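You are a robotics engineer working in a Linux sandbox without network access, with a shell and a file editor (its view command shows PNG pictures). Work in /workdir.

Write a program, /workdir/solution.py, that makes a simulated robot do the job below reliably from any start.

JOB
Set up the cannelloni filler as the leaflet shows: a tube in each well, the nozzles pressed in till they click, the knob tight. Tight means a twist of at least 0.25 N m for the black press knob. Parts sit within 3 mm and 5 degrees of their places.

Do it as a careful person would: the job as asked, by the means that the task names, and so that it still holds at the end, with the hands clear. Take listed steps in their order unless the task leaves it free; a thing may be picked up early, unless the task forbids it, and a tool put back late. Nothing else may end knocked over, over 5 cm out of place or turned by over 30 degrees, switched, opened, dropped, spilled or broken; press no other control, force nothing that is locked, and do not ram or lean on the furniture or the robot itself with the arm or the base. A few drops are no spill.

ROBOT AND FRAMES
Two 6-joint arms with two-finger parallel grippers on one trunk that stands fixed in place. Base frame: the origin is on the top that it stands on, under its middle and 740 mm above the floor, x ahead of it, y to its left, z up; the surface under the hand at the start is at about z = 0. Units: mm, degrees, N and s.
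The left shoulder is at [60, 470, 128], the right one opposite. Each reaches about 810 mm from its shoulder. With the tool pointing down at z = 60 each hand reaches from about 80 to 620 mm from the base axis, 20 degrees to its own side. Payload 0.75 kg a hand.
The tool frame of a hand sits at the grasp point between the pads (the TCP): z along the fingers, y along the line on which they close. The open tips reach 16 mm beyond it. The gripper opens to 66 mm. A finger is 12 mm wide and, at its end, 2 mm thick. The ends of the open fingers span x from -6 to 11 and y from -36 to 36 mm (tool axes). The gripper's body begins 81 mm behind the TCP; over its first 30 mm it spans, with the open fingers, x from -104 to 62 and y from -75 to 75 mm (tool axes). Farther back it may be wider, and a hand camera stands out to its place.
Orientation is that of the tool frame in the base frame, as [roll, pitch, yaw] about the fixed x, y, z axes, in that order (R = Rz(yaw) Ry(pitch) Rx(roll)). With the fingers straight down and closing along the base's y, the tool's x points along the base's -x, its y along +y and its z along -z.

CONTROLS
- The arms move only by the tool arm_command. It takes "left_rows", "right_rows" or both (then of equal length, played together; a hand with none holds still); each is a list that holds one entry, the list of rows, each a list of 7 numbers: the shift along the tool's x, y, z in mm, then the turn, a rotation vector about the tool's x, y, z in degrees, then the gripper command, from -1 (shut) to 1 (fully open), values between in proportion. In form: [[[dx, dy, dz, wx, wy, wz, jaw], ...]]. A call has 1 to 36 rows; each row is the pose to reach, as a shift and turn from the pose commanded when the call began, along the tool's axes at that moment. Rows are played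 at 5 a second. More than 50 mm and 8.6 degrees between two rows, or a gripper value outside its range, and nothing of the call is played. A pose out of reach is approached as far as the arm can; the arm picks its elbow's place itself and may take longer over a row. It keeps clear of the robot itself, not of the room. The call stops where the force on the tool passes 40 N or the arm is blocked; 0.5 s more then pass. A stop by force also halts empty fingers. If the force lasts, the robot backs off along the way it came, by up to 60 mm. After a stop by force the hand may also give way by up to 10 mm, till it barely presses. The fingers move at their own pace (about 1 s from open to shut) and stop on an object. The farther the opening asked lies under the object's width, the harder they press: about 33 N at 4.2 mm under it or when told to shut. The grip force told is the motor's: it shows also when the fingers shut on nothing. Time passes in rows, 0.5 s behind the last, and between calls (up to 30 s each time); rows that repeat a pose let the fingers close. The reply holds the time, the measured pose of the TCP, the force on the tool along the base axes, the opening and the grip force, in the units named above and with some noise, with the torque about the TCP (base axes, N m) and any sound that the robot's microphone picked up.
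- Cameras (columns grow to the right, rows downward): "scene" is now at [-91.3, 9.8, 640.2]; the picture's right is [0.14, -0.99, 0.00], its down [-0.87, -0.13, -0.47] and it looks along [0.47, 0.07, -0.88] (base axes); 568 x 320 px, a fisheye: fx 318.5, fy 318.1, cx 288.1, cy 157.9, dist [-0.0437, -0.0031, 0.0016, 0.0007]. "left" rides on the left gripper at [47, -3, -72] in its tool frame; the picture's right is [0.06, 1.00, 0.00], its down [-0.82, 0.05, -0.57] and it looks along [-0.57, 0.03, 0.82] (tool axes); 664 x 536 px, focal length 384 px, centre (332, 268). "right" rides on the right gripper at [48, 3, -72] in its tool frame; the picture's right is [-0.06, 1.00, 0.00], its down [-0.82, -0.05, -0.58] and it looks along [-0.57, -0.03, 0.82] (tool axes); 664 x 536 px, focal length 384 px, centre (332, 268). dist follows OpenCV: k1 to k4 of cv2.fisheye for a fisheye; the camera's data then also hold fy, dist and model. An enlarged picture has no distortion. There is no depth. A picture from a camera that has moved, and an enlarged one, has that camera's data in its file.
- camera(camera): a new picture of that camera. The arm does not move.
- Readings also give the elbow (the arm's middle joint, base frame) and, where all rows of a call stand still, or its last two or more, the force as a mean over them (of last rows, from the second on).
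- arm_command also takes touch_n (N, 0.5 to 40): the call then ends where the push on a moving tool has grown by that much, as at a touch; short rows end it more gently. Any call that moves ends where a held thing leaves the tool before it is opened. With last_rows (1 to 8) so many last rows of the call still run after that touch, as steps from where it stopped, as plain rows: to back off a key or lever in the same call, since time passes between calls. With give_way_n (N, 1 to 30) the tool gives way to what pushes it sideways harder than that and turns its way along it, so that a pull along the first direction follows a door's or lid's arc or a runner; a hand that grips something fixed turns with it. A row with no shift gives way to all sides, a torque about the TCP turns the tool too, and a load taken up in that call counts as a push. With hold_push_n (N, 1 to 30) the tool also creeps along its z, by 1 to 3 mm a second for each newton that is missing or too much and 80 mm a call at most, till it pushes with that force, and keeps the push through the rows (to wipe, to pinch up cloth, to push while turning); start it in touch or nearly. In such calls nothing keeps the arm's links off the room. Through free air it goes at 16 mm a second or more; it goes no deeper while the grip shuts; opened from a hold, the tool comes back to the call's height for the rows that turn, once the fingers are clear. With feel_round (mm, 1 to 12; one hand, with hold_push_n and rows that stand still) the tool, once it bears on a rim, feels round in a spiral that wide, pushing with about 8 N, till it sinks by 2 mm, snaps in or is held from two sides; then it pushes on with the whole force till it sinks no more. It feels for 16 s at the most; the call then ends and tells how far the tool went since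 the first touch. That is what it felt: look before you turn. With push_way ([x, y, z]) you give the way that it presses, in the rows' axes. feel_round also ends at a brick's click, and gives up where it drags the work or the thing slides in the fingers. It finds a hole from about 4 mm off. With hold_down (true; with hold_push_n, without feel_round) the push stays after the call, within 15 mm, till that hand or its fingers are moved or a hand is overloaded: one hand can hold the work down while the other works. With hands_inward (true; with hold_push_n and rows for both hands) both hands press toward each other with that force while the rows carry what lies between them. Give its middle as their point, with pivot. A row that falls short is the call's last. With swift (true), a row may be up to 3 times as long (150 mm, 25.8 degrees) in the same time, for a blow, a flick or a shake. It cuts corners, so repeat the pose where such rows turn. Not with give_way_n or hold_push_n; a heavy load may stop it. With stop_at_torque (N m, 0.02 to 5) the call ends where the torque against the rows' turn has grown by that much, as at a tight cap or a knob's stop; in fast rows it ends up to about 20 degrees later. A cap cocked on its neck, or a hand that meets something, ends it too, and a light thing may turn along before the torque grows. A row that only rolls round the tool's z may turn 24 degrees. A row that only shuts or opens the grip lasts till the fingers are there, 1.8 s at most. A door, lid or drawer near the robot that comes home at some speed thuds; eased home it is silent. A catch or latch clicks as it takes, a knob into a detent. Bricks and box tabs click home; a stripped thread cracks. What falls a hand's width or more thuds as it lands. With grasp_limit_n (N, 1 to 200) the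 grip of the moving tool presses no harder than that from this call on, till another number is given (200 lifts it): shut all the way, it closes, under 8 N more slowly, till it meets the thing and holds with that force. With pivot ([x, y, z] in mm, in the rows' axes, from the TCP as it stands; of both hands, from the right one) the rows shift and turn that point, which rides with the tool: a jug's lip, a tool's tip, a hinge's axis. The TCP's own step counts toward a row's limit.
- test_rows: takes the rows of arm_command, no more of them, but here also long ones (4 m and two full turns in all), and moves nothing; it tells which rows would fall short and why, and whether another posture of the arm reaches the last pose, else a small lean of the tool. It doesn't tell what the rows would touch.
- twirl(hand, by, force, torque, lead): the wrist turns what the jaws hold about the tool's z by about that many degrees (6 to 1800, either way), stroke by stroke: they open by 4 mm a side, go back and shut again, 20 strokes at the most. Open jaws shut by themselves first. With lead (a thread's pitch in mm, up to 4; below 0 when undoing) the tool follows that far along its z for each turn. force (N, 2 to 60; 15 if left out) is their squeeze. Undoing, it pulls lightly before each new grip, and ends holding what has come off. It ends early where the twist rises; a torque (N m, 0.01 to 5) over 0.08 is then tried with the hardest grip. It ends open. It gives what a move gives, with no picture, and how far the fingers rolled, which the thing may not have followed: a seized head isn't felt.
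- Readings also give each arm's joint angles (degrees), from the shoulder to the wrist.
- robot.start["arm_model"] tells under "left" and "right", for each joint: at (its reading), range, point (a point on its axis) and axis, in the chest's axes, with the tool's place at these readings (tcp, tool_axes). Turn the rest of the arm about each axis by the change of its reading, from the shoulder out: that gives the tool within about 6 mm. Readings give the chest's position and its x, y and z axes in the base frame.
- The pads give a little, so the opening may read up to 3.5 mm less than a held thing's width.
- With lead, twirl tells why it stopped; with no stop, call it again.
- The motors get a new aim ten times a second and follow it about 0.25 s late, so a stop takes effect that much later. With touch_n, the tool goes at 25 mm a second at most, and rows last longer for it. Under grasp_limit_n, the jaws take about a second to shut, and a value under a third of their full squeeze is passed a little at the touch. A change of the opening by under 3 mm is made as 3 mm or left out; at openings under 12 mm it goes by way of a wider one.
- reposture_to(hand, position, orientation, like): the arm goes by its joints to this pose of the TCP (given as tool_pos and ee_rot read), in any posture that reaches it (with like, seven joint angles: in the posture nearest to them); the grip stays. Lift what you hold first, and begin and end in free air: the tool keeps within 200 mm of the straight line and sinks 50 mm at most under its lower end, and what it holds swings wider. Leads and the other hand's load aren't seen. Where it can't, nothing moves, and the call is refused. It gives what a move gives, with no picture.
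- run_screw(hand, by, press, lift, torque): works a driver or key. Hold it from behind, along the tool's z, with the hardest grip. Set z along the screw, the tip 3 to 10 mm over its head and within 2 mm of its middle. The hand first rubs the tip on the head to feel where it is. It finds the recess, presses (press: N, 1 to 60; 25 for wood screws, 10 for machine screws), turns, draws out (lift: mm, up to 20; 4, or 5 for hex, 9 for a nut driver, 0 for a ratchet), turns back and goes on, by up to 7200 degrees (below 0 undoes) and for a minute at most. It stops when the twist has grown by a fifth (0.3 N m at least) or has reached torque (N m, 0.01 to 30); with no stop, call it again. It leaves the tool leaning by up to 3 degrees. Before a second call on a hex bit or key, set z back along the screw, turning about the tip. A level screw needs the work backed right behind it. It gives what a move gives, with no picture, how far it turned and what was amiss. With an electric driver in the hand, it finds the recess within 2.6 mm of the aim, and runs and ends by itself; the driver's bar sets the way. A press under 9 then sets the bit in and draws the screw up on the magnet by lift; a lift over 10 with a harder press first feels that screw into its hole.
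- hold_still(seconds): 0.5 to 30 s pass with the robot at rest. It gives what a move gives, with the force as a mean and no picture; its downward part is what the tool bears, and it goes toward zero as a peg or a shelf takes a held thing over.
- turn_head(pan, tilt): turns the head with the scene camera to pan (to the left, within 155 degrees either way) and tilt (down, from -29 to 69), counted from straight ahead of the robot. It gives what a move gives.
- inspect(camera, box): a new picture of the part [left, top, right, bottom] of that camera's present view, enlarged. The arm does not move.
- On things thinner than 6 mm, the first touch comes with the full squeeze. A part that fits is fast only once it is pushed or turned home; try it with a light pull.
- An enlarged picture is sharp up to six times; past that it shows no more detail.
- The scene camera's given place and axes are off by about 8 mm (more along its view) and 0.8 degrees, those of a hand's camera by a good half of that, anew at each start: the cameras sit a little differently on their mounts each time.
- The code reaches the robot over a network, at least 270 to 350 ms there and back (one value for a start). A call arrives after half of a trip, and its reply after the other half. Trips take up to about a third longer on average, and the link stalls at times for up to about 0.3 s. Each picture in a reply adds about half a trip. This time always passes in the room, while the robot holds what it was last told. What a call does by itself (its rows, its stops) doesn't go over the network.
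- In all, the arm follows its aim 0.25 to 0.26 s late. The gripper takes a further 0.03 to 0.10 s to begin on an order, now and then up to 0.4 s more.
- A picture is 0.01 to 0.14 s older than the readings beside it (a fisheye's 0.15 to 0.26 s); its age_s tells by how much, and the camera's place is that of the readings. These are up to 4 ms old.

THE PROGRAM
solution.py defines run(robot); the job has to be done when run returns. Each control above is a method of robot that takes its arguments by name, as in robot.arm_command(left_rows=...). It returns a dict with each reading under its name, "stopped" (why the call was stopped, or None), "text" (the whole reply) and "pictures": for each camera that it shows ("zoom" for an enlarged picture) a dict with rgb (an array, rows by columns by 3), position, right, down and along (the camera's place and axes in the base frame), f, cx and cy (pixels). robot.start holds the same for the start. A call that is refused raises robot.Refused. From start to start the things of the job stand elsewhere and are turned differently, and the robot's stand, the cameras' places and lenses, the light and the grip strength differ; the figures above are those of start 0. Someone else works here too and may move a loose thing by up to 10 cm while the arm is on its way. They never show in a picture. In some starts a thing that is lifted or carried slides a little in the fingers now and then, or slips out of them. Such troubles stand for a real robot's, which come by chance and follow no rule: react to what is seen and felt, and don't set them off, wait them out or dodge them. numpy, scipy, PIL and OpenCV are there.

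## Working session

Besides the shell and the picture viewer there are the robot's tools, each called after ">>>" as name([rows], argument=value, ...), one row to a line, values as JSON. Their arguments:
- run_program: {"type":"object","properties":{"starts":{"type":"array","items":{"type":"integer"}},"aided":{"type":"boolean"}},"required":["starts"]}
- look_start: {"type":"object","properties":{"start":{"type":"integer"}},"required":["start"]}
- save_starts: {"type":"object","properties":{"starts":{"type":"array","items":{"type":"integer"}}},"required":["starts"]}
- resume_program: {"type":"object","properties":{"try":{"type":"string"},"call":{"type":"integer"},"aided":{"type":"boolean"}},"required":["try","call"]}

Start 0 reads:
time: 0.0
left_tool_pos: [335.9, 104.8, 217.0]
left_ee_rot: [179.3, -0.5, 179.6]
left_ft_force: [0.1, 0.1, -0.7]
left_wrist_torque: [0.05, -0.01, -0.04]
left_grip_width: 66.0
left_finger_force: 0.1
left_joint angles: [52.9, 20.8, 0.0, 63.5, 0.0, 96.6, 52.5]
left_elbow: [158.1, 340.1, 387.0]
right_tool_pos: [368.2, -194.6, 216.6]
right_ee_rot: [-179.4, -0.9, -179.9]
right_ft_force: [0.7, -1.0, 0.6]
right_wrist_torque: [0.0, -0.03, 0.01]
right_grip_width: 66.0
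right_finger_force: 0.2
right_joint angles: [41.7, 11.3, 0.0, 77.6, 0.2, 92.2, 41.5]
right_elbow: [146.9, -392.0, 410.9]
chest position: [0.1, 0.2, 128.2]
chest axes: [[1.0, 0.0, 0.0], [0.0, 1.0, 0.0], [0.0, 0.0, 1.0]]
head pan, tilt: [8.2, 61.9]
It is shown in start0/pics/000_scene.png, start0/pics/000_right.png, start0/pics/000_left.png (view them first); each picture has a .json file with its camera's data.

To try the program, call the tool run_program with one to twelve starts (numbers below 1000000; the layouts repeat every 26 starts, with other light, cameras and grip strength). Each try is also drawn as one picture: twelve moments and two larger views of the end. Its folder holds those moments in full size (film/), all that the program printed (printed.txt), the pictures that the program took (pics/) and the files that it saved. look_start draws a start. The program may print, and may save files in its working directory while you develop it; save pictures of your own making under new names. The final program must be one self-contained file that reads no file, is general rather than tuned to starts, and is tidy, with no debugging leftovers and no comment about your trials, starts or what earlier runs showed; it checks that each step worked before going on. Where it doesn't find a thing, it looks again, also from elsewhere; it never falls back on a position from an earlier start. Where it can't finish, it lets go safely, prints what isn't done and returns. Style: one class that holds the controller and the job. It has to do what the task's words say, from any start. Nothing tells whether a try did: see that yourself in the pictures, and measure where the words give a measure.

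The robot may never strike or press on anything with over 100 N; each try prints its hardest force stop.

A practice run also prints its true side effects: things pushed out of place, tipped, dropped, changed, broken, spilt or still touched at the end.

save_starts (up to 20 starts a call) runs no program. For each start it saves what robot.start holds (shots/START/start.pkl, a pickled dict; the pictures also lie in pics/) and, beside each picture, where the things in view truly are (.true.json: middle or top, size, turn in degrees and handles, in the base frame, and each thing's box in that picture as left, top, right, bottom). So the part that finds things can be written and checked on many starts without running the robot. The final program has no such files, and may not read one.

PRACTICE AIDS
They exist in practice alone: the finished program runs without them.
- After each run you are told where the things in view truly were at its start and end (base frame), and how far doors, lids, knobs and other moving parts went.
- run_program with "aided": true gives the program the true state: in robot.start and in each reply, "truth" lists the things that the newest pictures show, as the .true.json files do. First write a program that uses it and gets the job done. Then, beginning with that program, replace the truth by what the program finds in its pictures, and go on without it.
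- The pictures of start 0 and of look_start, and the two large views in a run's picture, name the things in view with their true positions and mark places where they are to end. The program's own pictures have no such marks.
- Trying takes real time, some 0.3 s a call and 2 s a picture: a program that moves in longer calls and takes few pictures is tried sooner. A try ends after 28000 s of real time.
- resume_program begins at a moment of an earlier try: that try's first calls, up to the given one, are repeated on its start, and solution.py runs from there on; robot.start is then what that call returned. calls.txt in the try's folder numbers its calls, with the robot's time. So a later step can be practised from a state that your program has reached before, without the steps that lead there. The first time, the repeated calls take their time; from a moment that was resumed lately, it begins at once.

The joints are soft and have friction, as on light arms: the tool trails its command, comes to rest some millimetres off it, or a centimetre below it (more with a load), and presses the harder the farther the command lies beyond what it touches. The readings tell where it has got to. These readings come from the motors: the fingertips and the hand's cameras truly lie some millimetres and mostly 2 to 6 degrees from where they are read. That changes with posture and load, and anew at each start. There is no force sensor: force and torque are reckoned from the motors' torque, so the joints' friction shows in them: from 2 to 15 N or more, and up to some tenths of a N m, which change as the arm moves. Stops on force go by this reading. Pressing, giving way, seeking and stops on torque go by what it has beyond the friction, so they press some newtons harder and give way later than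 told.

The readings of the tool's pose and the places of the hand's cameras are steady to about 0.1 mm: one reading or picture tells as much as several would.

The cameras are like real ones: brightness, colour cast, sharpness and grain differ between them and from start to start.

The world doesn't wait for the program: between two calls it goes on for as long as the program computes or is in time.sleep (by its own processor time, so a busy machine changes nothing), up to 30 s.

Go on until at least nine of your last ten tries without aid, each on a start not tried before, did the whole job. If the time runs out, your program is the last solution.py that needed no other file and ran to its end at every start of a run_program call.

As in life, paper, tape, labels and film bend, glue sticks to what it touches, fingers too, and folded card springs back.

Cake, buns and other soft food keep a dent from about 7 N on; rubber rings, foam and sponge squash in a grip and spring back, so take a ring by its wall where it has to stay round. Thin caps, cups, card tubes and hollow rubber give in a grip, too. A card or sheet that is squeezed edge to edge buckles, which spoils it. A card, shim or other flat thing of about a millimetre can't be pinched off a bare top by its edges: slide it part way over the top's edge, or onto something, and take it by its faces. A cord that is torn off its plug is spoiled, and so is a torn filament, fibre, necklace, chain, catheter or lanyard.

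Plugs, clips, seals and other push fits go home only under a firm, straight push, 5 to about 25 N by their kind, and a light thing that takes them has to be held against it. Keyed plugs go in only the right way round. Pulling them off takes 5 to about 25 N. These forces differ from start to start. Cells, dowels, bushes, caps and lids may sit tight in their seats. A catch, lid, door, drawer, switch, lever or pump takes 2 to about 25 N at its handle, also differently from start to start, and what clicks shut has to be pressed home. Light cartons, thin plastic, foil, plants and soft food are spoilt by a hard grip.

```bash
cd /workdir; ls -laR . | head -50; cat start0/pics/*.json; nproc; free -g; python3 -V
```

```text
.:
total 16
drwxr-xr-x  4 agent agent 4096 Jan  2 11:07 .
drwxr-xr-x 22 root  root  4096 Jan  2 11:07 ..
drwxr-xr-x  2 agent agent 4096 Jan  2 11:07 pics
drwxr-xr-x  3 agent agent 4096 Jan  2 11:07 start0

./pics:
total 8
drwxr-xr-x 2 agent agent 4096 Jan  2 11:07 .
drwxr-xr-x 4 agent agent 4096 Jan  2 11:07 ..

./start0:
total 12
drwxr-xr-x 3 agent agent 4096 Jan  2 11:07 .
drwxr-xr-x 4 agent agent 4096 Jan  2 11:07 ..
drwxr-xr-x 2 agent agent 4096 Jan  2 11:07 pics

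./start0/pics:
total 1244
drwxr-xr-x 2 agent agent   4096 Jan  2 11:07 .
drwxr-xr-x 3 agent agent   4096 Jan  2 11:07 ..
-rw-r--r-- 1 agent agent    195 Jan  1  1970 000_left.json
-rw-r--r-- 1 agent agent 528304 Jan  1  1970 000_left.png
-rw-r--r-- 1 agent agent    198 Jan  1  1970 000_right.json
-rw-r--r-- 1 agent agent 439880 Jan  1  1970 000_right.png
-rw-r--r-- 1 agent agent    269 Jan  1  1970 000_scene.json
-rw-r--r-- 1 agent agent 278600 Jan  1  1970 000_scene.png
{"position": [289.4, 102.0, 288.2], "right": [-0.0549, 0.9984, 0.0137], "down": [0.8214, 0.0374, 0.5692], "along": [0.5676, 0.0425, -0.8222], "f": 384.1, "cx": 332.0, "cy": 268.0, "age_s": 0.069}{"position": [321.9, -190.1, 289.1], "right": [0.0552, 0.9984, -0.0098], "down": [0.8248, -0.0401, 0.5641], "along": [0.5628, -0.0393, -0.8257], "f": 384.1, "cx": 332.0, "cy": 268.0, "age_s": 0.091}{"position": [-91.3, 9.8, 640.2], "right": [0.1419, -0.9899, 0.0], "down": [-0.873, -0.1251, -0.4714], "along": [0.4666, 0.0669, -0.8819], "f": 318.5, "cx": 288.1, "cy": 157.9, "fy": 318.1, "dist": [-0.0437, -0.0031, 0.0016, 0.0007], "model": "fisheye", "age_s": 0.189}2
               total        used        free      shared  buff/cache   available
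Mem:               3           0           3           0           0           3
Swap:              0           0           0
Python 3.13.15
```

View /workdir/start0/pics/000_scene.png

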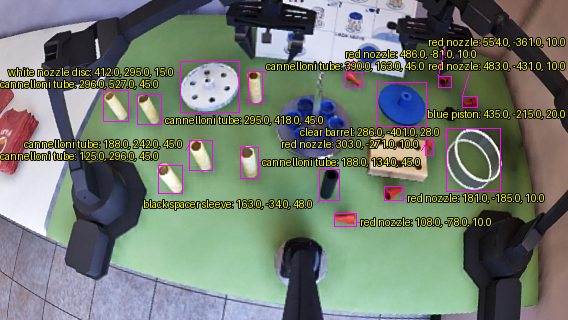

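View /workdir/start0/pics/000_right.png

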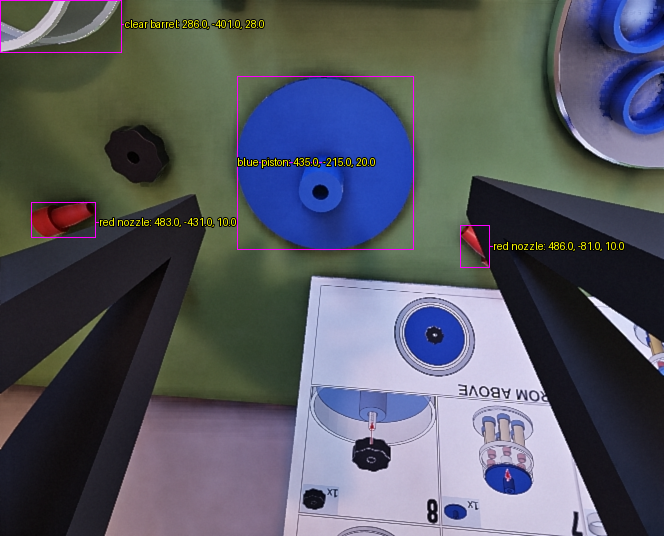

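View /workdir/start0/pics/000_left.png

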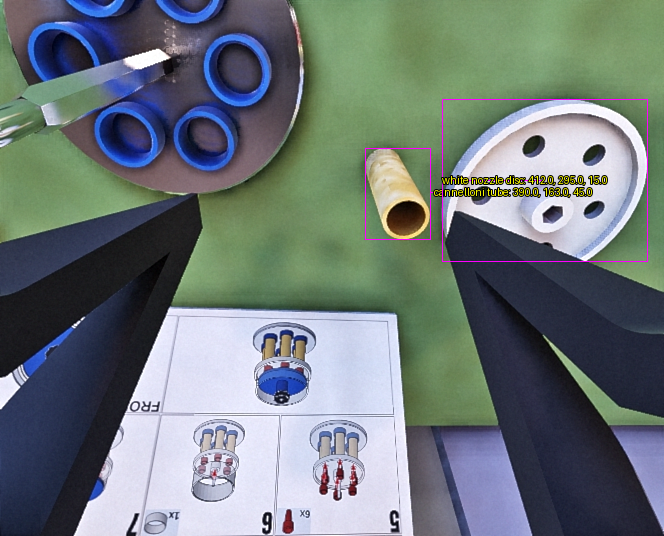

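>>> save_starts(starts=[0,1,2,3,4,5,6,7,8,9,10,11,12])

```text
shots/0: start.pkl, pics/000_scene.true.json, pics/000_right.true.json, pics/000_left.true.json
shots/1: start.pkl, pics/000_scene.true.json, pics/000_right.true.json, pics/000_left.true.json
shots/2: start.pkl, pics/000_scene.true.json, pics/000_right.true.json, pics/000_left.true.json
shots/3: start.pkl, pics/000_scene.true.json, pics/000_right.true.json, pics/000_left.true.json
shots/4: start.pkl, pics/000_scene.true.json, pics/000_right.true.json, pics/000_left.true.json
shots/5: start.pkl, pics/000_scene.true.json, pics/000_right.true.json, pics/000_left.true.json
shots/6: start.pkl, pics/000_scene.true.json, pics/000_right.true.json, pics/000_left.true.json
shots/7: start.pkl, pics/000_scene.true.json, pics/000_right.true.json, pics/000_left.true.json
shots/8: start.pkl, pics/000_scene.true.json, pics/000_right.true.json, pics/000_left.true.json
shots/9: start.pkl, pics/000_scene.true.json, pics/000_right.true.json, pics/000_left.true.json
shots/10: start.pkl, pics/000_scene.true.json, pics/000_right.true.json, pics/000_left.true.json
shots/11: start.pkl, pics/000_scene.true.json, pics/000_right.true.json, pics/000_left.true.json
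shots/12: start.pkl, pics/000_scene.true.json, pics/000_right.true.json, pics/000_left.true.json
```

>>> look_start(start=1)

```text
time: 0.0
left_tool_pos: [281.5, 62.2, 269.0]
left_ee_rot: [179.1, -0.5, 179.7]
left_ft_force: [0.0, 0.4, -0.4]
left_wrist_torque: [-0.02, -0.02, 0.01]
left_grip_width: 65.9
left_finger_force: 0.1
left_joint angles: [61.5, 25.6, 0.0, 45.8, 0.1, 109.6, 61.1]
left_elbow: [146.9, 309.1, 373.0]
right_tool_pos: [343.3, -237.6, 217.9]
right_ee_rot: [-179.5, -0.7, 179.9]
right_ft_force: [0.7, 0.5, -0.6]
right_wrist_torque: [0.01, -0.02, -0.03]
right_grip_width: 65.9
right_finger_force: 0.1
right_joint angles: [39.3, 1.9, 0.0, 89.7, 0.1, 89.3, 39.4]
right_elbow: [114.2, -425.9, 426.0]
chest position: [-0.1, 0.1, 128.1]
chest axes: [[1.0, 0.0, 0.0], [0.0, 1.0, 0.0], [0.0, 0.0, 1.0]]
head pan, tilt: [-0.3, 68.8]
pictures: runs/002_start1/pics/000_scene.png, runs/002_start1/pics/000_right.png, runs/002_start1/pics/000_left.png
```

```bash
cd /workdir; cat shots/0/pics/*.true.json; echo; python3 -c "
import pickle
d=pickle.load(open('shots/0/start.pkl','rb'))
for k,v in d.items():
    if k=='pictures':
        for c,p in v.items(): print(c,{a:(b.shape if a=='rgb' else b) for a,b in p.items()})
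    else: print(k,repr(v))
"; pip list 2>/dev/null
```

```text
{"time_s": 0.0, "things": [{"name": "cannelloni tube", "centre": [188.0, 134.0, 45.0], "size": [28.0, 27.0, 90.0], "yaw": 156.0, "tilt": 0, "foot_top_z": [0.0, 90.0]}, {"name": "cannelloni tube", "centre": [390.0, 163.0, 45.0], "size": [28.0, 27.0, 90.0], "yaw": -98.0, "tilt": 0, "foot_top_z": [0.0, 90.0], "box": [365, 148, 430, 239]}, {"name": "cannelloni tube", "centre": [125.0, 296.0, 45.0], "size": [28.0, 27.0, 90.0], "yaw": -52.0, "tilt": 0, "foot_top_z": [0.0, 90.0]}, {"name": "cannelloni tube", "centre": [295.0, 418.0, 45.0], "size": [28.0, 27.0, 90.0], "yaw": -144.0, "tilt": 0, "foot_top_z": [0.0, 90.0]}, {"name": "cannelloni tube", "centre": [296.0, 527.0, 45.0], "size": [28.0, 27.0, 90.0], "yaw": 85.0, "tilt": 0, "foot_top_z": [0.0, 90.0]}, {"name": "cannelloni tube", "centre": [188.0, 242.0, 45.0], "size": [28.0, 27.0, 90.0], "yaw": 108.0, "tilt": 0, "foot_top_z": [0.0, 90.0]}, {"name": "black spacer sleeve", "centre": [163.0, -34.0, 48.0], "size": [28.0, 28.0, 96.0], "yaw": 61.0, "tilt": 0, "foot_top_z": [0.0, 96.0]}, {"name": "white nozzle disc", "centre": [412.0, 295.0, 15.0], "size": [156.0, 156.0, 30.0], "yaw": -95.0, "tilt": 0, "foot_top_z": [0.0, 30.0], "box": [442, 99, 647, 261]}, {"name": "clear barrel", "centre": [286.0, -401.0, 28.0], "size": [142.0, 142.0, 55.0], "yaw": 29.0, "tilt": 0, "foot_top_z": [0.0, 55.0]}, {"name": "blue piston", "centre": [435.0, -215.0, 20.0], "size": [132.0, 132.0, 40.0], "yaw": -89.0, "tilt": 0, "foot_top_z": [0.0, 40.0]}, {"name": "red nozzle", "centre": [108.0, -78.0, 10.0], "size": [24.0, 24.0, 43.0], "yaw": 87.0, "tilt": 77, "foot_top_z": [-6.0, 27.0]}, {"name": "red nozzle", "centre": [486.0, -81.0, 10.0], "size": [24.0, 24.0, 43.0], "yaw": -120.0, "tilt":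 77, "foot_top_z": [-6.0, 27.0]}, {"name": "red nozzle", "centre": [483.0, -431.0, 10.0], "size": [24.0, 24.0, 43.0], "yaw": 107.0, "tilt": 77, "foot_top_z": [-6.0, 27.0]}, {"name": "red nozzle", "centre": [554.0, -361.0, 10.0], "size": [24.0, 24.0, 43.0], "yaw": -42.0, "tilt": 77, "foot_top_z": [-6.0, 27.0]}, {"name": "red nozzle", "centre": [303.0, -271.0, 10.0], "size": [24.0, 24.0, 43.0], "yaw": -156.0, "tilt": 77, "foot_top_z": [-8.0, 29.0]}, {"name": "red nozzle", "centre": [181.0, -185.0, 10.0], "size": [24.0, 24.0, 43.0], "yaw": -56.0, "tilt": 77, "foot_top_z": [-6.0, 27.0]}]}{"time_s": 0.0, "things": [{"name": "cannelloni tube", "centre": [188.0, 134.0, 45.0], "size": [28.0, 27.0, 90.0], "yaw": 156.0, "tilt": 0, "foot_top_z": [0.0, 90.0]}, {"name": "cannelloni tube", "centre": [390.0, 163.0, 45.0], "size": [28.0, 27.0, 90.0], "yaw": -98.0, "tilt": 0, "foot_top_z": [0.0, 90.0]}, {"name": "cannelloni tube", "centre": [125.0, 296.0, 45.0], "size": [28.0, 27.0, 90.0], "yaw": -52.0, "tilt": 0, "foot_top_z": [0.0, 90.0]}, {"name": "cannelloni tube", "centre": [295.0, 418.0, 45.0], "size": [28.0, 27.0, 90.0], "yaw": -144.0, "tilt": 0, "foot_top_z": [0.0, 90.0]}, {"name": "cannelloni tube", "centre": [296.0, 527.0, 45.0], "size": [28.0, 27.0, 90.0], "yaw": 85.0, "tilt": 0, "foot_top_z": [0.0, 90.0]}, {"name": "cannelloni tube", "centre": [188.0, 242.0, 45.0], "size": [28.0, 27.0, 90.0], "yaw": 108.0, "tilt": 0, "foot_top_z": [0.0, 90.0]}, {"name": "black spacer sleeve", "centre": [163.0, -34.0, 48.0], "size": [28.0, 28.0, 96.0], "yaw": 61.0, "tilt": 0, "foot_top_z": [0.0, 96.0]}, {"name": "white nozzle disc", "centre": [412.0, 295.0, 15.0], "size": [156.0, 156.0, 30.0], "yaw": -95.0, "tilt": 0, "foot_top_z": [0.0, 30.0]}, {"name": "clear barrel", "centre": [286.0, -401.0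, 28.0], "size": [142.0, 142.0, 55.0], "yaw": 29.0, "tilt": 0, "foot_top_z": [0.0, 55.0], "box": [0, 0, 121, 52]}, {"name": "blue piston", "centre": [435.0, -215.0, 20.0], "size": [132.0, 132.0, 40.0], "yaw": -89.0, "tilt": 0, "foot_top_z": [0.0, 40.0], "box": [237, 76, 413, 249]}, {"name": "red nozzle", "centre": [108.0, -78.0, 10.0], "size": [24.0, 24.0, 43.0], "yaw": 87.0, "tilt": 77, "foot_top_z": [-6.0, 27.0]}, {"name": "red nozzle", "centre": [486.0, -81.0, 10.0], "size": [24.0, 24.0, 43.0], "yaw": -120.0, "tilt": 77, "foot_top_z": [-6.0, 27.0], "box": [460, 225, 489, 267]}, {"name": "red nozzle", "centre": [483.0, -431.0, 10.0], "size": [24.0, 24.0, 43.0], "yaw": 107.0, "tilt": 77, "foot_top_z": [-6.0, 27.0], "box": [31, 202, 95, 237]}, {"name": "red nozzle", "centre": [554.0, -361.0, 10.0], "size": [24.0, 24.0, 43.0], "yaw": -42.0, "tilt": 77, "foot_top_z": [-6.0, 27.0]}, {"name": "red nozzle", "centre": [303.0, -271.0, 10.0], "size": [24.0, 24.0, 43.0], "yaw": -156.0, "tilt": 77, "foot_top_z": [-8.0, 29.0]}, {"name": "red nozzle", "centre": [181.0, -185.0, 10.0], "size": [24.0, 24.0, 43.0], "yaw": -56.0, "tilt": 77, "foot_top_z": [-6.0, 27.0]}]}{"time_s": 0.0, "things": [{"name": "cannelloni tube", "centre": [188.0, 134.0, 45.0], "size": [28.0, 27.0, 90.0], "yaw": 156.0, "tilt": 0, "foot_top_z": [0.0, 90.0], "box": [240, 147, 258, 178]}, {"name": "cannelloni tube", "centre": [390.0, 163.0, 45.0], "size": [28.0, 27.0, 90.0], "yaw": -98.0, "tilt": 0, "foot_top_z": [0.0, 90.0], "box": [248, 71, 262, 103]}, {"name": "cannelloni tube", "centre": [125.0, 296.0, 45.0], "size": [28.0, 27.0, 90.0], "yaw": -52.0, "tilt": 0, "foot_top_z": [0.0, 90.0], "box": [158, 165, 182, 193]}, {"name": "cannelloni tube", "centre": [295.0, 418.0, 45.0], "size": [28.0, 27.0, 90.0], "yaw":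 -144.0, "tilt": 0, "foot_top_z": [0.0, 90.0], "box": [137, 94, 161, 124]}, {"name": "cannelloni tube", "centre": [296.0, 527.0, 45.0], "size": [28.0, 27.0, 90.0], "yaw": 85.0, "tilt": 0, "foot_top_z": [0.0, 90.0], "box": [103, 90, 128, 121]}, {"name": "cannelloni tube", "centre": [188.0, 242.0, 45.0], "size": [28.0, 27.0, 90.0], "yaw": 108.0, "tilt": 0, "foot_top_z": [0.0, 90.0], "box": [189, 140, 212, 170]}, {"name": "black spacer sleeve", "centre": [163.0, -34.0, 48.0], "size": [28.0, 28.0, 96.0], "yaw": 61.0, "tilt": 0, "foot_top_z": [0.0, 96.0], "box": [319, 169, 339, 200]}, {"name": "white nozzle disc", "centre": [412.0, 295.0, 15.0], "size": [156.0, 156.0, 30.0], "yaw": -95.0, "tilt": 0, "foot_top_z": [0.0, 30.0], "box": [180, 61, 239, 112]}, {"name": "clear barrel", "centre": [286.0, -401.0, 28.0], "size": [142.0, 142.0, 55.0], "yaw": 29.0, "tilt": 0, "foot_top_z": [0.0, 55.0], "box": [446, 128, 500, 191]}, {"name": "blue piston", "centre": [435.0, -215.0, 20.0], "size": [132.0, 132.0, 40.0], "yaw": -89.0, "tilt": 0, "foot_top_z": [0.0, 40.0], "box": [377, 82, 426, 126]}, {"name": "red nozzle", "centre": [108.0, -78.0, 10.0], "size": [24.0, 24.0, 43.0], "yaw": 87.0, "tilt": 77, "foot_top_z": [-6.0, 27.0], "box": [334, 213, 356, 226]}, {"name": "red nozzle", "centre": [486.0, -81.0, 10.0], "size": [24.0, 24.0, 43.0], "yaw": -120.0, "tilt": 77, "foot_top_z": [-6.0, 27.0], "box": [345, 72, 362, 87]}, {"name": "red nozzle", "centre": [483.0, -431.0, 10.0], "size": [24.0, 24.0, 43.0], "yaw": 107.0, "tilt": 77, "foot_top_z": [-6.0, 27.0], "box": [462, 96, 477, 107]}, {"name": "red nozzle", "centre": [554.0, -361.0, 10.0], "size": [24.0, 24.0, 43.0], "yaw": -42.0, "tilt": 77, "foot_top_z": [-6.0, 27.0], "box": [438, 76, 451, 87]}, {"name": "red nozzle", "centre": [303.0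, -271.0, 10.0], "size": [24.0, 24.0, 43.0], "yaw": -156.0, "tilt": 77, "foot_top_z": [-8.0, 29.0], "box": [425, 139, 433, 155]}, {"name": "red nozzle", "centre": [181.0, -185.0, 10.0], "size": [24.0, 24.0, 43.0], "yaw": -56.0, "tilt": 77, "foot_top_z": [-6.0, 27.0], "box": [384, 186, 403, 200]}]}
stopped None
text 'time: 0.0\nleft_tool_pos: [335.9, 104.8, 217.0]\nleft_ee_rot: [179.3, -0.5, 179.6]\nleft_ft_force: [0.1, 0.1, -0.7]\nleft_wrist_torque: [0.05, -0.01, -0.04]\nleft_grip_width: 66.0\nleft_finger_force: 0.1\nleft_joint angles: [52.9, 20.8, 0.0, 63.5, 0.0, 96.6, 52.5]\nleft_elbow: [158.1, 340.1, 387.0]\nright_tool_pos: [368.2, -194.6, 216.6]\nright_ee_rot: [-179.4, -0.9, -179.9]\nright_ft_force: [0.7, -1.0, 0.6]\nright_wrist_torque: [0.0, -0.03, 0.01]\nright_grip_width: 66.0\nright_finger_force: 0.2\nright_joint angles: [41.7, 11.3, 0.0, 77.6, 0.2, 92.2, 41.5]\nright_elbow: [146.9, -392.0, 410.9]\nchest position: [0.1, 0.2, 128.2]\nchest axes: [[1.0, 0.0, 0.0], [0.0, 1.0, 0.0], [0.0, 0.0, 1.0]]\nhead pan, tilt: [8.2, 61.9]'
time 0.0
left_tool_pos [335.9, 104.8, 217.0]
left_ee_rot [179.3, -0.5, 179.6]
left_ft_force [0.1, 0.1, -0.7]
left_wrist_torque [0.05, -0.01, -0.04]
left_grip_width 66.0
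left_finger_force 0.1
left_joint angles [52.9, 20.8, 0.0, 63.5, 0.0, 96.6, 52.5]
left_elbow [158.1, 340.1, 387.0]
right_tool_pos [368.2, -194.6, 216.6]
right_ee_rot [-179.4, -0.9, -179.9]
right_ft_force [0.7, -1.0, 0.6]
right_wrist_torque [0.0, -0.03, 0.01]
right_grip_width 66.0
right_finger_force 0.2
right_joint angles [41.7, 11.3, 0.0, 77.6, 0.2, 92.2, 41.5]
right_elbow [146.9, -392.0, 410.9]
chest position [0.1, 0.2, 128.2]
chest axes [[1.0, 0.0, 0.0], [0.0, 1.0, 0.0], [0.0, 0.0, 1.0]]
head pan, tilt [8.2, 61.9]
scene {'position': array([-91.3,   9.8, 640.2]), 'right': array([ 0.1419, -0.9899,  0.    ]), 'down': array([-0.873 , -0.1251, -0.4714]), 'along': array([ 0.4666,  0.0669, -0.8819]), 'f': 318.5, 'cx': 288.1, 'cy': 157.9, 'fy': 318.1, 'dist': array([-0.0437, -0.0031,  0.0016,  0.0007]), 'model': 'fisheye', 'age_s': 0.189, 'rgb': (320, 568, 3)}
right {'position': array([ 321.9, -190.1,  289.1]), 'right': array([ 0.0552,  0.9984, -0.0098]), 'down': array([ 0.8248, -0.0401,  0.5641]), 'along': array([ 0.5628, -0.0393, -0.8257]), 'f': 384.1, 'cx': 332.0, 'cy': 268.0, 'age_s': 0.091, 'rgb': (536, 664, 3)}
left {'position': array([289.4, 102. , 288.2]), 'right': array([-0.0549,  0.9984,  0.0137]), 'down': array([0.8214, 0.0374, 0.5692]), 'along': array([ 0.5676,  0.0425, -0.8222]), 'f': 384.1, 'cx': 332.0, 'cy': 268.0, 'age_s': 0.069, 'rgb': (536, 664, 3)}
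arm_model {'left': {'at': [52.92, 20.84, 0.0, 63.47, 0.04, 96.6, 52.51], 'range': [[-175.0, 175.0], [-104.0, 70.0], [0.0, 0.0], [2.0, 178.0], [-175.0, 175.0], [-105.0, 126.0], [-175.0, 175.0]], 'point': [[60.0, 470.0, -48.0], [60.0, 470.0, 0.0], [60.0, 470.0, 0.0], [157.9, 340.4, 259.2], [277.9, 181.6, 279.0], [337.9, 102.3, 288.9], [336.8, 103.6, 184.2]], 'axis': [[0.0, 0.0, -1.0], [0.7978, 0.6029, 0.0], [0.0, 0.0, 0.0], [0.7978, 0.6029, 0.0], [-0.5999, 0.7939, -0.0991], [0.7979, 0.6028, -0.0007], [0.0102, -0.0123, 0.9999]], 'slides': [False, False, False, False, False, False, False], 'tcp': [335.9, 104.7, 89.2], 'tool_axes': [[-0.9999, 0.0064, 0.0095], [0.0066, 0.9999, 0.0123], [-0.0094, 0.0123, -0.9999]]}, 'right': {'at': [41.72, 11.26, 0.0, 77.6, 0.2, 92.2, 41.53], 'range': [[-175.0, 175.0], [-104.0, 70.0], [0.0, 0.0], [2.0, 178.0], [-175.0, 175.0], [-105.0, 126.0], [-175.0, 175.0]], 'point': [[60.0, -470.0, -48.0], [60.0, -470.0, 0.0], [60.0, -470.0, 0.0], [147.3, -392.1, 282.6], [296.6, -259.1, 286.6], [371.2, -192.5, 288.5], [369.5, -193.6, 183.8]], 'axis': [[0.0, 0.0, 1.0], [-0.6655, 0.7464, 0.0], [0.0, 0.0, 0.0], [-0.6655, 0.7464, 0.0], [0.7463, 0.6654, 0.0197], [-0.6655, 0.7464, 0.0034], [-0.0162, -0.0099, -0.9998]], 'slides': [False, False, False, False, False, False, False], 'tcp': [368.1, -194.5, 88.8], 'tool_axes': [[-0.9999, -0.0026, 0.0154], [-0.0028, 0.9999, -0.0098], [-0.0154, -0.0099, -0.9998]]}}
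```

View /workdir/runs/002_start1/pics/000_scene.png

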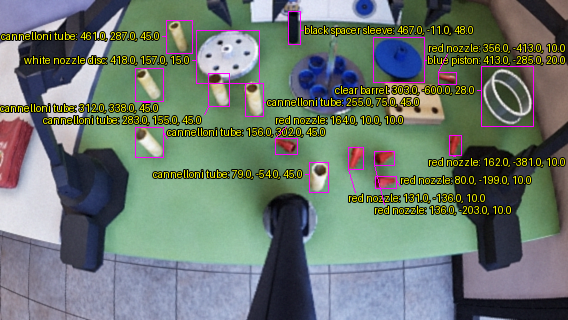

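```bash
cd /workdir; mkdir -p v; python3 -c "
import pickle, numpy as np
from PIL import Image
ims=[]
for s in range(12):
    d=pickle.load(open(f'shots/{s}/start.pkl','rb'))
    ims.append(d['pictures']['scene']['rgb'])
    print(s,d['head pan, tilt'],d['pictures']['scene']['position'],d['left_tool_pos'],d['right_tool_pos'],d['arm_model']['left']['point'][0],d['arm_model']['right']['point'][0])
Image.fromarray(np.vstack([np.hstack(ims[i*3:i*3+3]) for i in range(4)])).save('v/scenes.png')
Image.fromarray(ims[0]).resize((1704,960),Image.LANCZOS).save('v/s0.png')
"; pip list 2>/dev/null; python3 -c "import cv2,scipy,numpy;print(cv2.__version__,scipy.__version__,numpy.__version__)"; python3 -c "import matplotlib"
```

```text
0 [8.2, 61.9] [-91.3   9.8 640.2] [335.9, 104.8, 217.0] [368.2, -194.6, 216.6] [60.0, 470.0, -48.0] [60.0, -470.0, -48.0]
1 [-0.3, 68.8] [-1.003e+02 -3.000e-01  6.324e+02] [281.5, 62.2, 269.0] [343.3, -237.6, 217.9] [60.0, 470.0, -48.0] [60.0, -470.0, -48.0]
2 [-4.4, 43.0] [-69.7  -7.  666.7] [277.8, 219.6, 324.5] [351.8, -32.3, 215.7] [60.0, 470.0, -48.0] [60.0, -470.0, -48.0]
3 [-1.4, 45.1] [-71.4  -2.2 663.4] [348.5, 53.2, 216.0] [307.7, -172.8, 265.8] [60.0, 470.0, -48.0] [60.0, -470.0, -48.0]
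4 [-12.7, 68.8] [-101.7  -13.1  632.4] [348.4, 229.2, 217.6] [282.9, -54.1, 261.4] [60.0, 470.0, -48.0] [60.0, -470.0, -48.0]
5 [1.1, 68.8] [-100.4    1.2  632.4] [331.7, 118.0, 217.1] [309.8, -168.6, 241.4] [60.0, 470.0, -48.0] [60.0, -470.0, -48.0]
6 [-29.6, 62.5] [-100.5  -33.9  639.4] [339.6, 92.3, 216.5] [290.1, -201.6, 300.3] [60.0, 470.0, -48.0] [60.0, -470.0, -48.0]
7 [-17.5, 40.7] [-71.9 -27.9 670.3] [340.0, 91.0, 216.7] [312.7, -164.1, 277.3] [60.0, 470.0, -48.0] [60.0, -470.0, -48.0]
8 [-8.6, 68.8] [-101.    -8.9  632.4] [305.0, 178.8, 290.3] [396.6, -469.4, 286.2] [60.0, 470.0, -48.0] [60.0, -470.0, -48.0]
9 [-22.5, 59.9] [-93.4 -27.5 642.6] [340.7, 87.0, 216.7] [317.7, -151.1, 217.0] [60.0, 470.0, -48.0] [60.0, -470.0, -48.0]
10 [-7.4, 53.0] [-80.2 -10.4 651.8] [288.4, 15.0, 216.3] [394.6, -469.7, 209.8] [60.0, 470.0, -48.0] [60.0, -470.0, -48.0]
11 [-17.1, 68.8] [-103.   -17.6  632.4] [341.2, 88.0, 256.0] [395.7, -470.9, 250.1] [60.0, 470.0, -48.0] [60.0, -470.0, -48.0]
4.12.0 1.16.1 2.3.5Traceback (most recent call last):
  File "<string>", line 1, in <module>
    import matplotlib
ModuleNotFoundError: No module named 'matplotlib'
```

View /workdir/v/scenes.png

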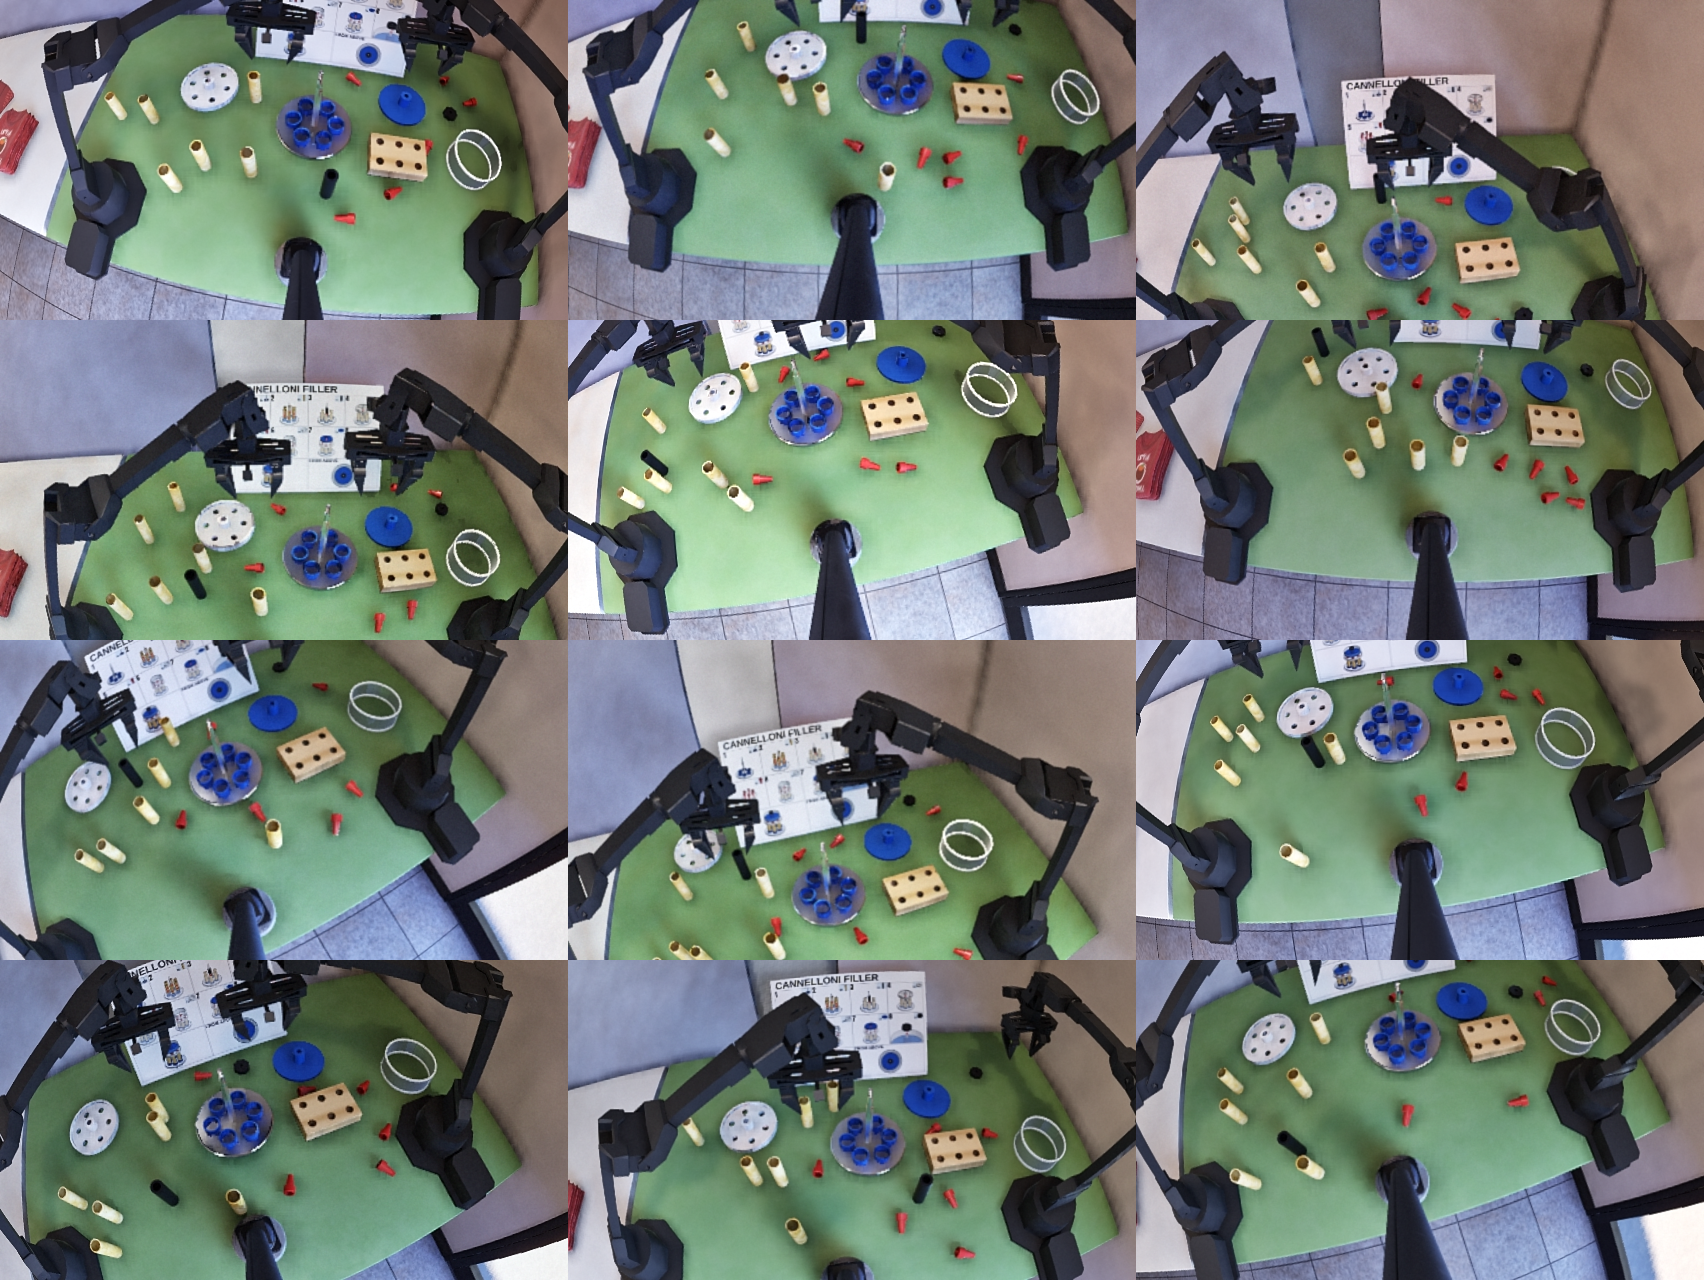

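View /workdir/v/s0.png

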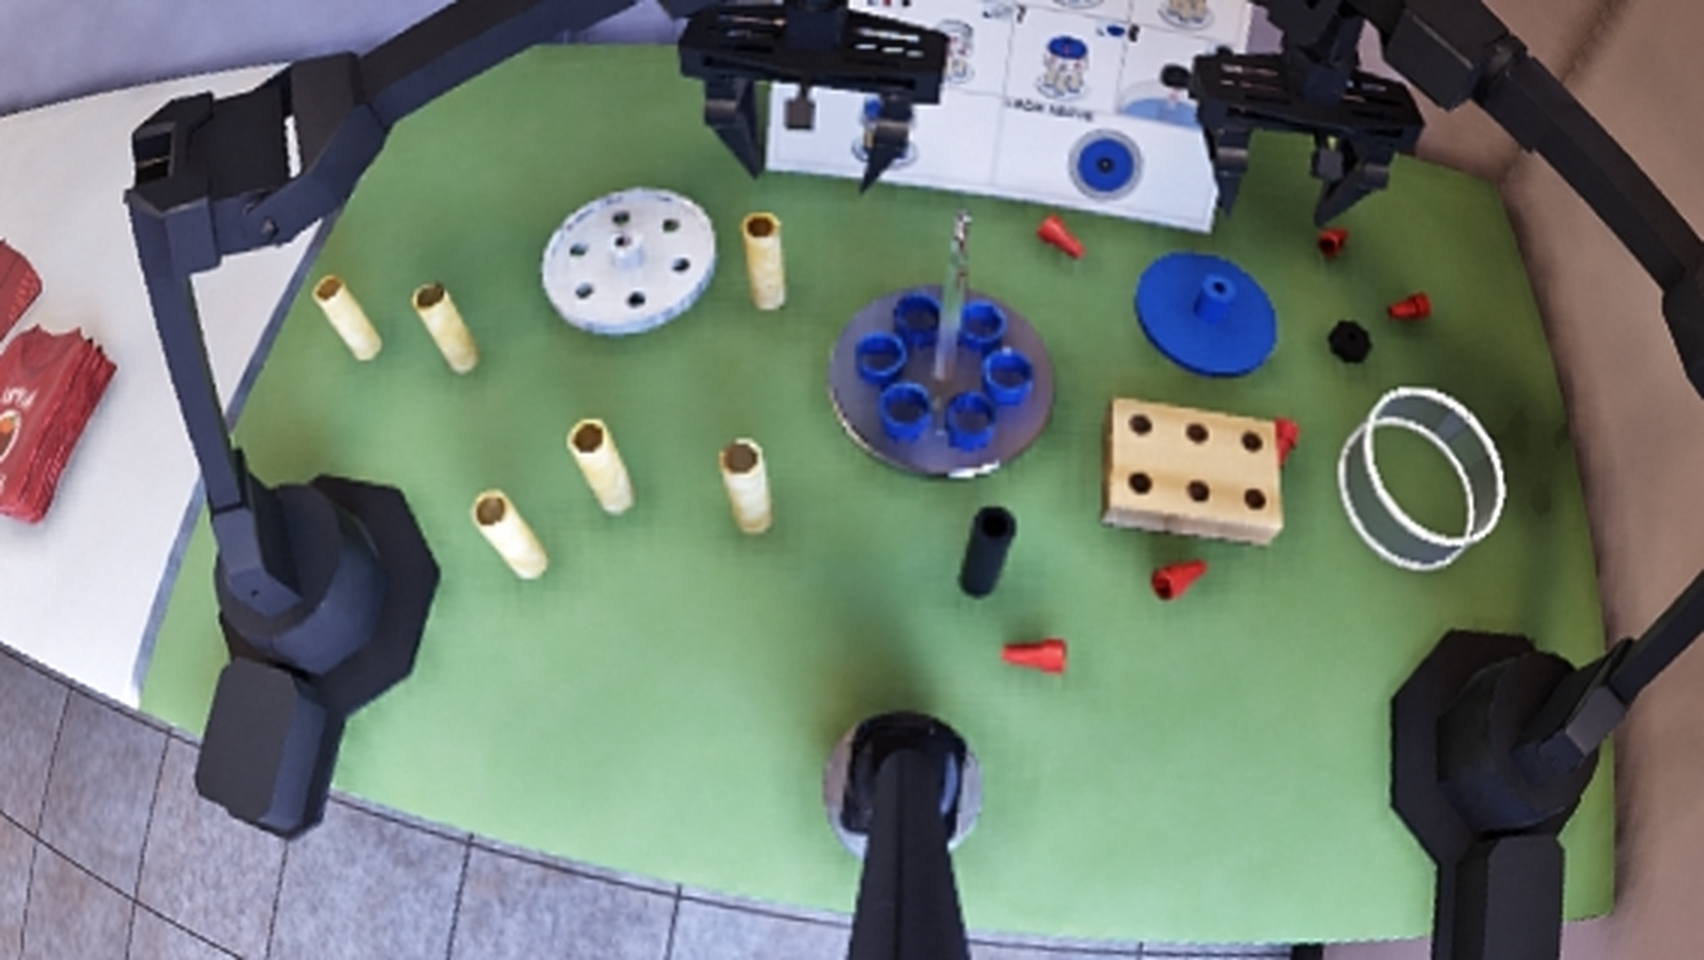

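```bash
cd /workdir; cat > solution.py <<'EOF'
import numpy as np
from scipy.spatial.transform import Rotation as Rot
def run(robot):
    r=robot.reposture_to(hand='left',position=[380,400,300],orientation=[180,0,180]); print(r['text'])
    r=robot.reposture_to(hand='right',position=[380,-400,300],orientation=[180,0,180]); print(r['text'])
    r=robot.turn_head(pan=0,tilt=45); print(r['text'], r['pictures'].keys())
    r=robot.camera(camera='scene'); print(r['text'])
    for box in ([200,40,380,190],[205,55,295,125],[285,55,375,125],[205,100,295,170],[285,100,375,170],[230,180,330,290],[330,200,430,290]):
        r=robot.inspect(camera='scene',box=box); print(r['text'])
        print({k:(v.shape if k=='rgb' else v) for k,v in r['pictures']['zoom'].items()})
EOF
```

```text
(no output)
```

>>> run_program(starts=[0], aided=true)

```text
start 0: the program ran to its end; ended at 9 s after 11 calls; force stops 0; side effects: none; picture: runs/003_start0/film.png
truly, at the start (base frame, mm): cannelloni tube middle [188.0, 134.0, 45.0], turned 156.0 degrees; cannelloni tube middle [390.0, 163.0, 45.0], turned -98.0 degrees; cannelloni tube middle [125.0, 296.0, 45.0], turned -52.0 degrees; cannelloni tube middle [295.0, 418.0, 45.0], turned -144.0 degrees; cannelloni tube middle [296.0, 527.0, 45.0], turned 85.0 degrees; cannelloni tube middle [188.0, 242.0, 45.0], turned 108.0 degrees; black spacer sleeve middle [163.0, -34.0, 48.0], turned 61.0 degrees; white nozzle disc middle [412.0, 295.0, 15.0], turned -95.0 degrees; clear barrel middle [286.0, -401.0, 28.0], turned 29.0 degrees; blue piston middle [435.0, -215.0, 20.0], turned -89.0 degrees; red nozzle middle [108.0, -78.0, 10.0], turned 87.0 degrees; red nozzle middle [486.0, -81.0, 10.0], turned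 -120.0 degrees; red nozzle middle [483.0, -431.0, 10.0], turned 107.0 degrees; red nozzle middle [554.0, -361.0, 10.0], turned -42.0 degrees; red nozzle middle [303.0, -271.0, 10.0], turned -156.0 degrees; red nozzle middle [181.0, -185.0, 10.0], turned -56.0 degrees
truly, at the end (base frame, mm): cannelloni tube middle [188.0, 134.0, 45.0], turned 156.0 degrees; cannelloni tube middle [390.0, 163.0, 45.0], turned -98.0 degrees; cannelloni tube middle [125.0, 296.0, 45.0], turned -52.0 degrees; cannelloni tube middle [295.0, 418.0, 45.0], turned -144.0 degrees; cannelloni tube middle [296.0, 527.0, 45.0], turned 85.0 degrees; cannelloni tube middle [188.0, 242.0, 45.0], turned 108.0 degrees; black spacer sleeve middle [163.0, -34.0, 48.0], turned 61.0 degrees; white nozzle disc middle [412.0, 295.0, 15.0], turned -95.0 degrees; clear barrel middle [286.0, -401.0, 28.0], turned 29.0 degrees; blue piston middle [435.0, -215.0, 20.0], turned -89.0 degrees; red nozzle middle [108.0, -78.0, 10.0], turned 87.0 degrees; red nozzle middle [486.0, -81.0, 10.0], turned -120.0 degrees; red nozzle middle [483.0, -431.0, 10.0], turned 107.0 degrees; red nozzle middle [554.0, -361.0, 10.0], turned -42.0 degrees; red nozzle middle [303.0, -271.0, 10.0], turned -156.0 degrees; red nozzle middle [181.0, -185.0, 10.0], turned -56.0 degrees
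: 66.0
right_finger_force: 0.0
right_joint angles: [12.3, -3.4, 0.0, 81.6, 0.0, 102.8, 12.3]
right_elbow: [100.8, -461.1, 431.0]
chest position: [0.1, 0.2, 128.2]
chest axes: [[1.0, 0.0, 0.0], [0.0, 1.0, 0.0], [0.0, 0.0, 1.0]]
head pan, tilt: [0.0, 45.1] dict_keys([])
taken
2.89 times; it has an f, cx and cy of its own
{'position': array([-71.3,   0. , 663.5]), 'right': array([ 4.e-04, -1.e+00,  0.e+00]), 'down': array([-7.080e-01, -3.000e-04, -7.062e-01]), 'along': array([ 7.062e-01,  3.000e-04, -7.080e-01]), 'f': 920.6, 'cx': 277.4, 'cy': 422.2, 'age_s': 0.199, 'rgb': (568, 568, 3)}
5.90 times; it has an f, cx and cy of its own
{'position': array([-71.3,   0. , 663.5]), 'right': array([ 4.e-04, -1.e+00,  0.e+00]), 'down': array([-7.080e-01, -3.000e-04, -7.062e-01]), 'along': array([ 7.062e-01,  3.000e-04, -7.080e-01]), 'f': 1880.7, 'cx': 525.0, 'cy': 706.8, 'age_s': 0.17, 'rgb': (568, 568, 3)}
5.88 times; it has an f, cx and cy of its own
{'position': array([-71.3,   0. , 663.5]), 'right': array([ 4.e-04, -1.e+00,  0.e+00]), 'down': array([-7.080e-01, -3.000e-04, -7.062e-01]), 'along': array([ 7.062e-01,  3.000e-04, -7.080e-01]), 'f': 1872.4, 'cx': 19.0, 'cy': 706.2, 'age_s': 0.202, 'rgb': (568, 568, 3)}
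6.08 times; it has an f, cx and cy of its own
{'position': array([-71.3,   0. , 663.5]), 'right': array([ 4.e-04, -1.e+00,  0.e+00]), 'down': array([-7.080e-01, -3.000e-04, -7.062e-01]), 'along': array([ 7.062e-01,  3.000e-04, -7.080e-01]), 'f': 1938.0, 'cx': 525.4, 'cy': 429.7, 'age_s': 0.179, 'rgb': (568, 568, 3)}
6.06 times; it has an f, cx and cy of its own
{'position': array([-71.3,   0. , 663.5]), 'right': array([ 4.e-04, -1.e+00,  0.e+00]), 'down': array([-7.080e-01, -3.000e-04, -7.062e-01]), 'along': array([ 7.062e-01,  3.000e-04, -7.080e-01]), 'f': 1929.2, 'cx': 18.7, 'cy': 429.1, 'age_s': 0.184, 'rgb': (568, 568, 3)}
4.67 times; it has an f, cx and cy of its own
{'position': array([-71.3,   0. , 663.5]), 'right': array([ 4.e-04, -1.e+00,  0.e+00]), 'down': array([-7.080e-01, -3.000e-04, -7.062e-01]), 'along': array([ 7.062e-01,  3.000e-04, -7.080e-01]), 'f': 1488.7, 'cx': 325.7, 'cy': -104.0, 'age_s': 0.172, 'rgb': (568, 568, 3)}
4.59 times; it has an f, cx and cy of its own
{'position': array([-71.3,   0. , 663.5]), 'right': array([ 4.e-04, -1.e+00,  0.e+00]), 'down': array([-7.080e-01, -3.000e-04, -7.062e-01]), 'along': array([ 7.062e-01,  3.000e-04, -7.080e-01]), 'f': 1461.3, 'cx': -194.7, 'cy': -169.6, 'age_s': 0.177, 'rgb': (568, 568, 3)}
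```

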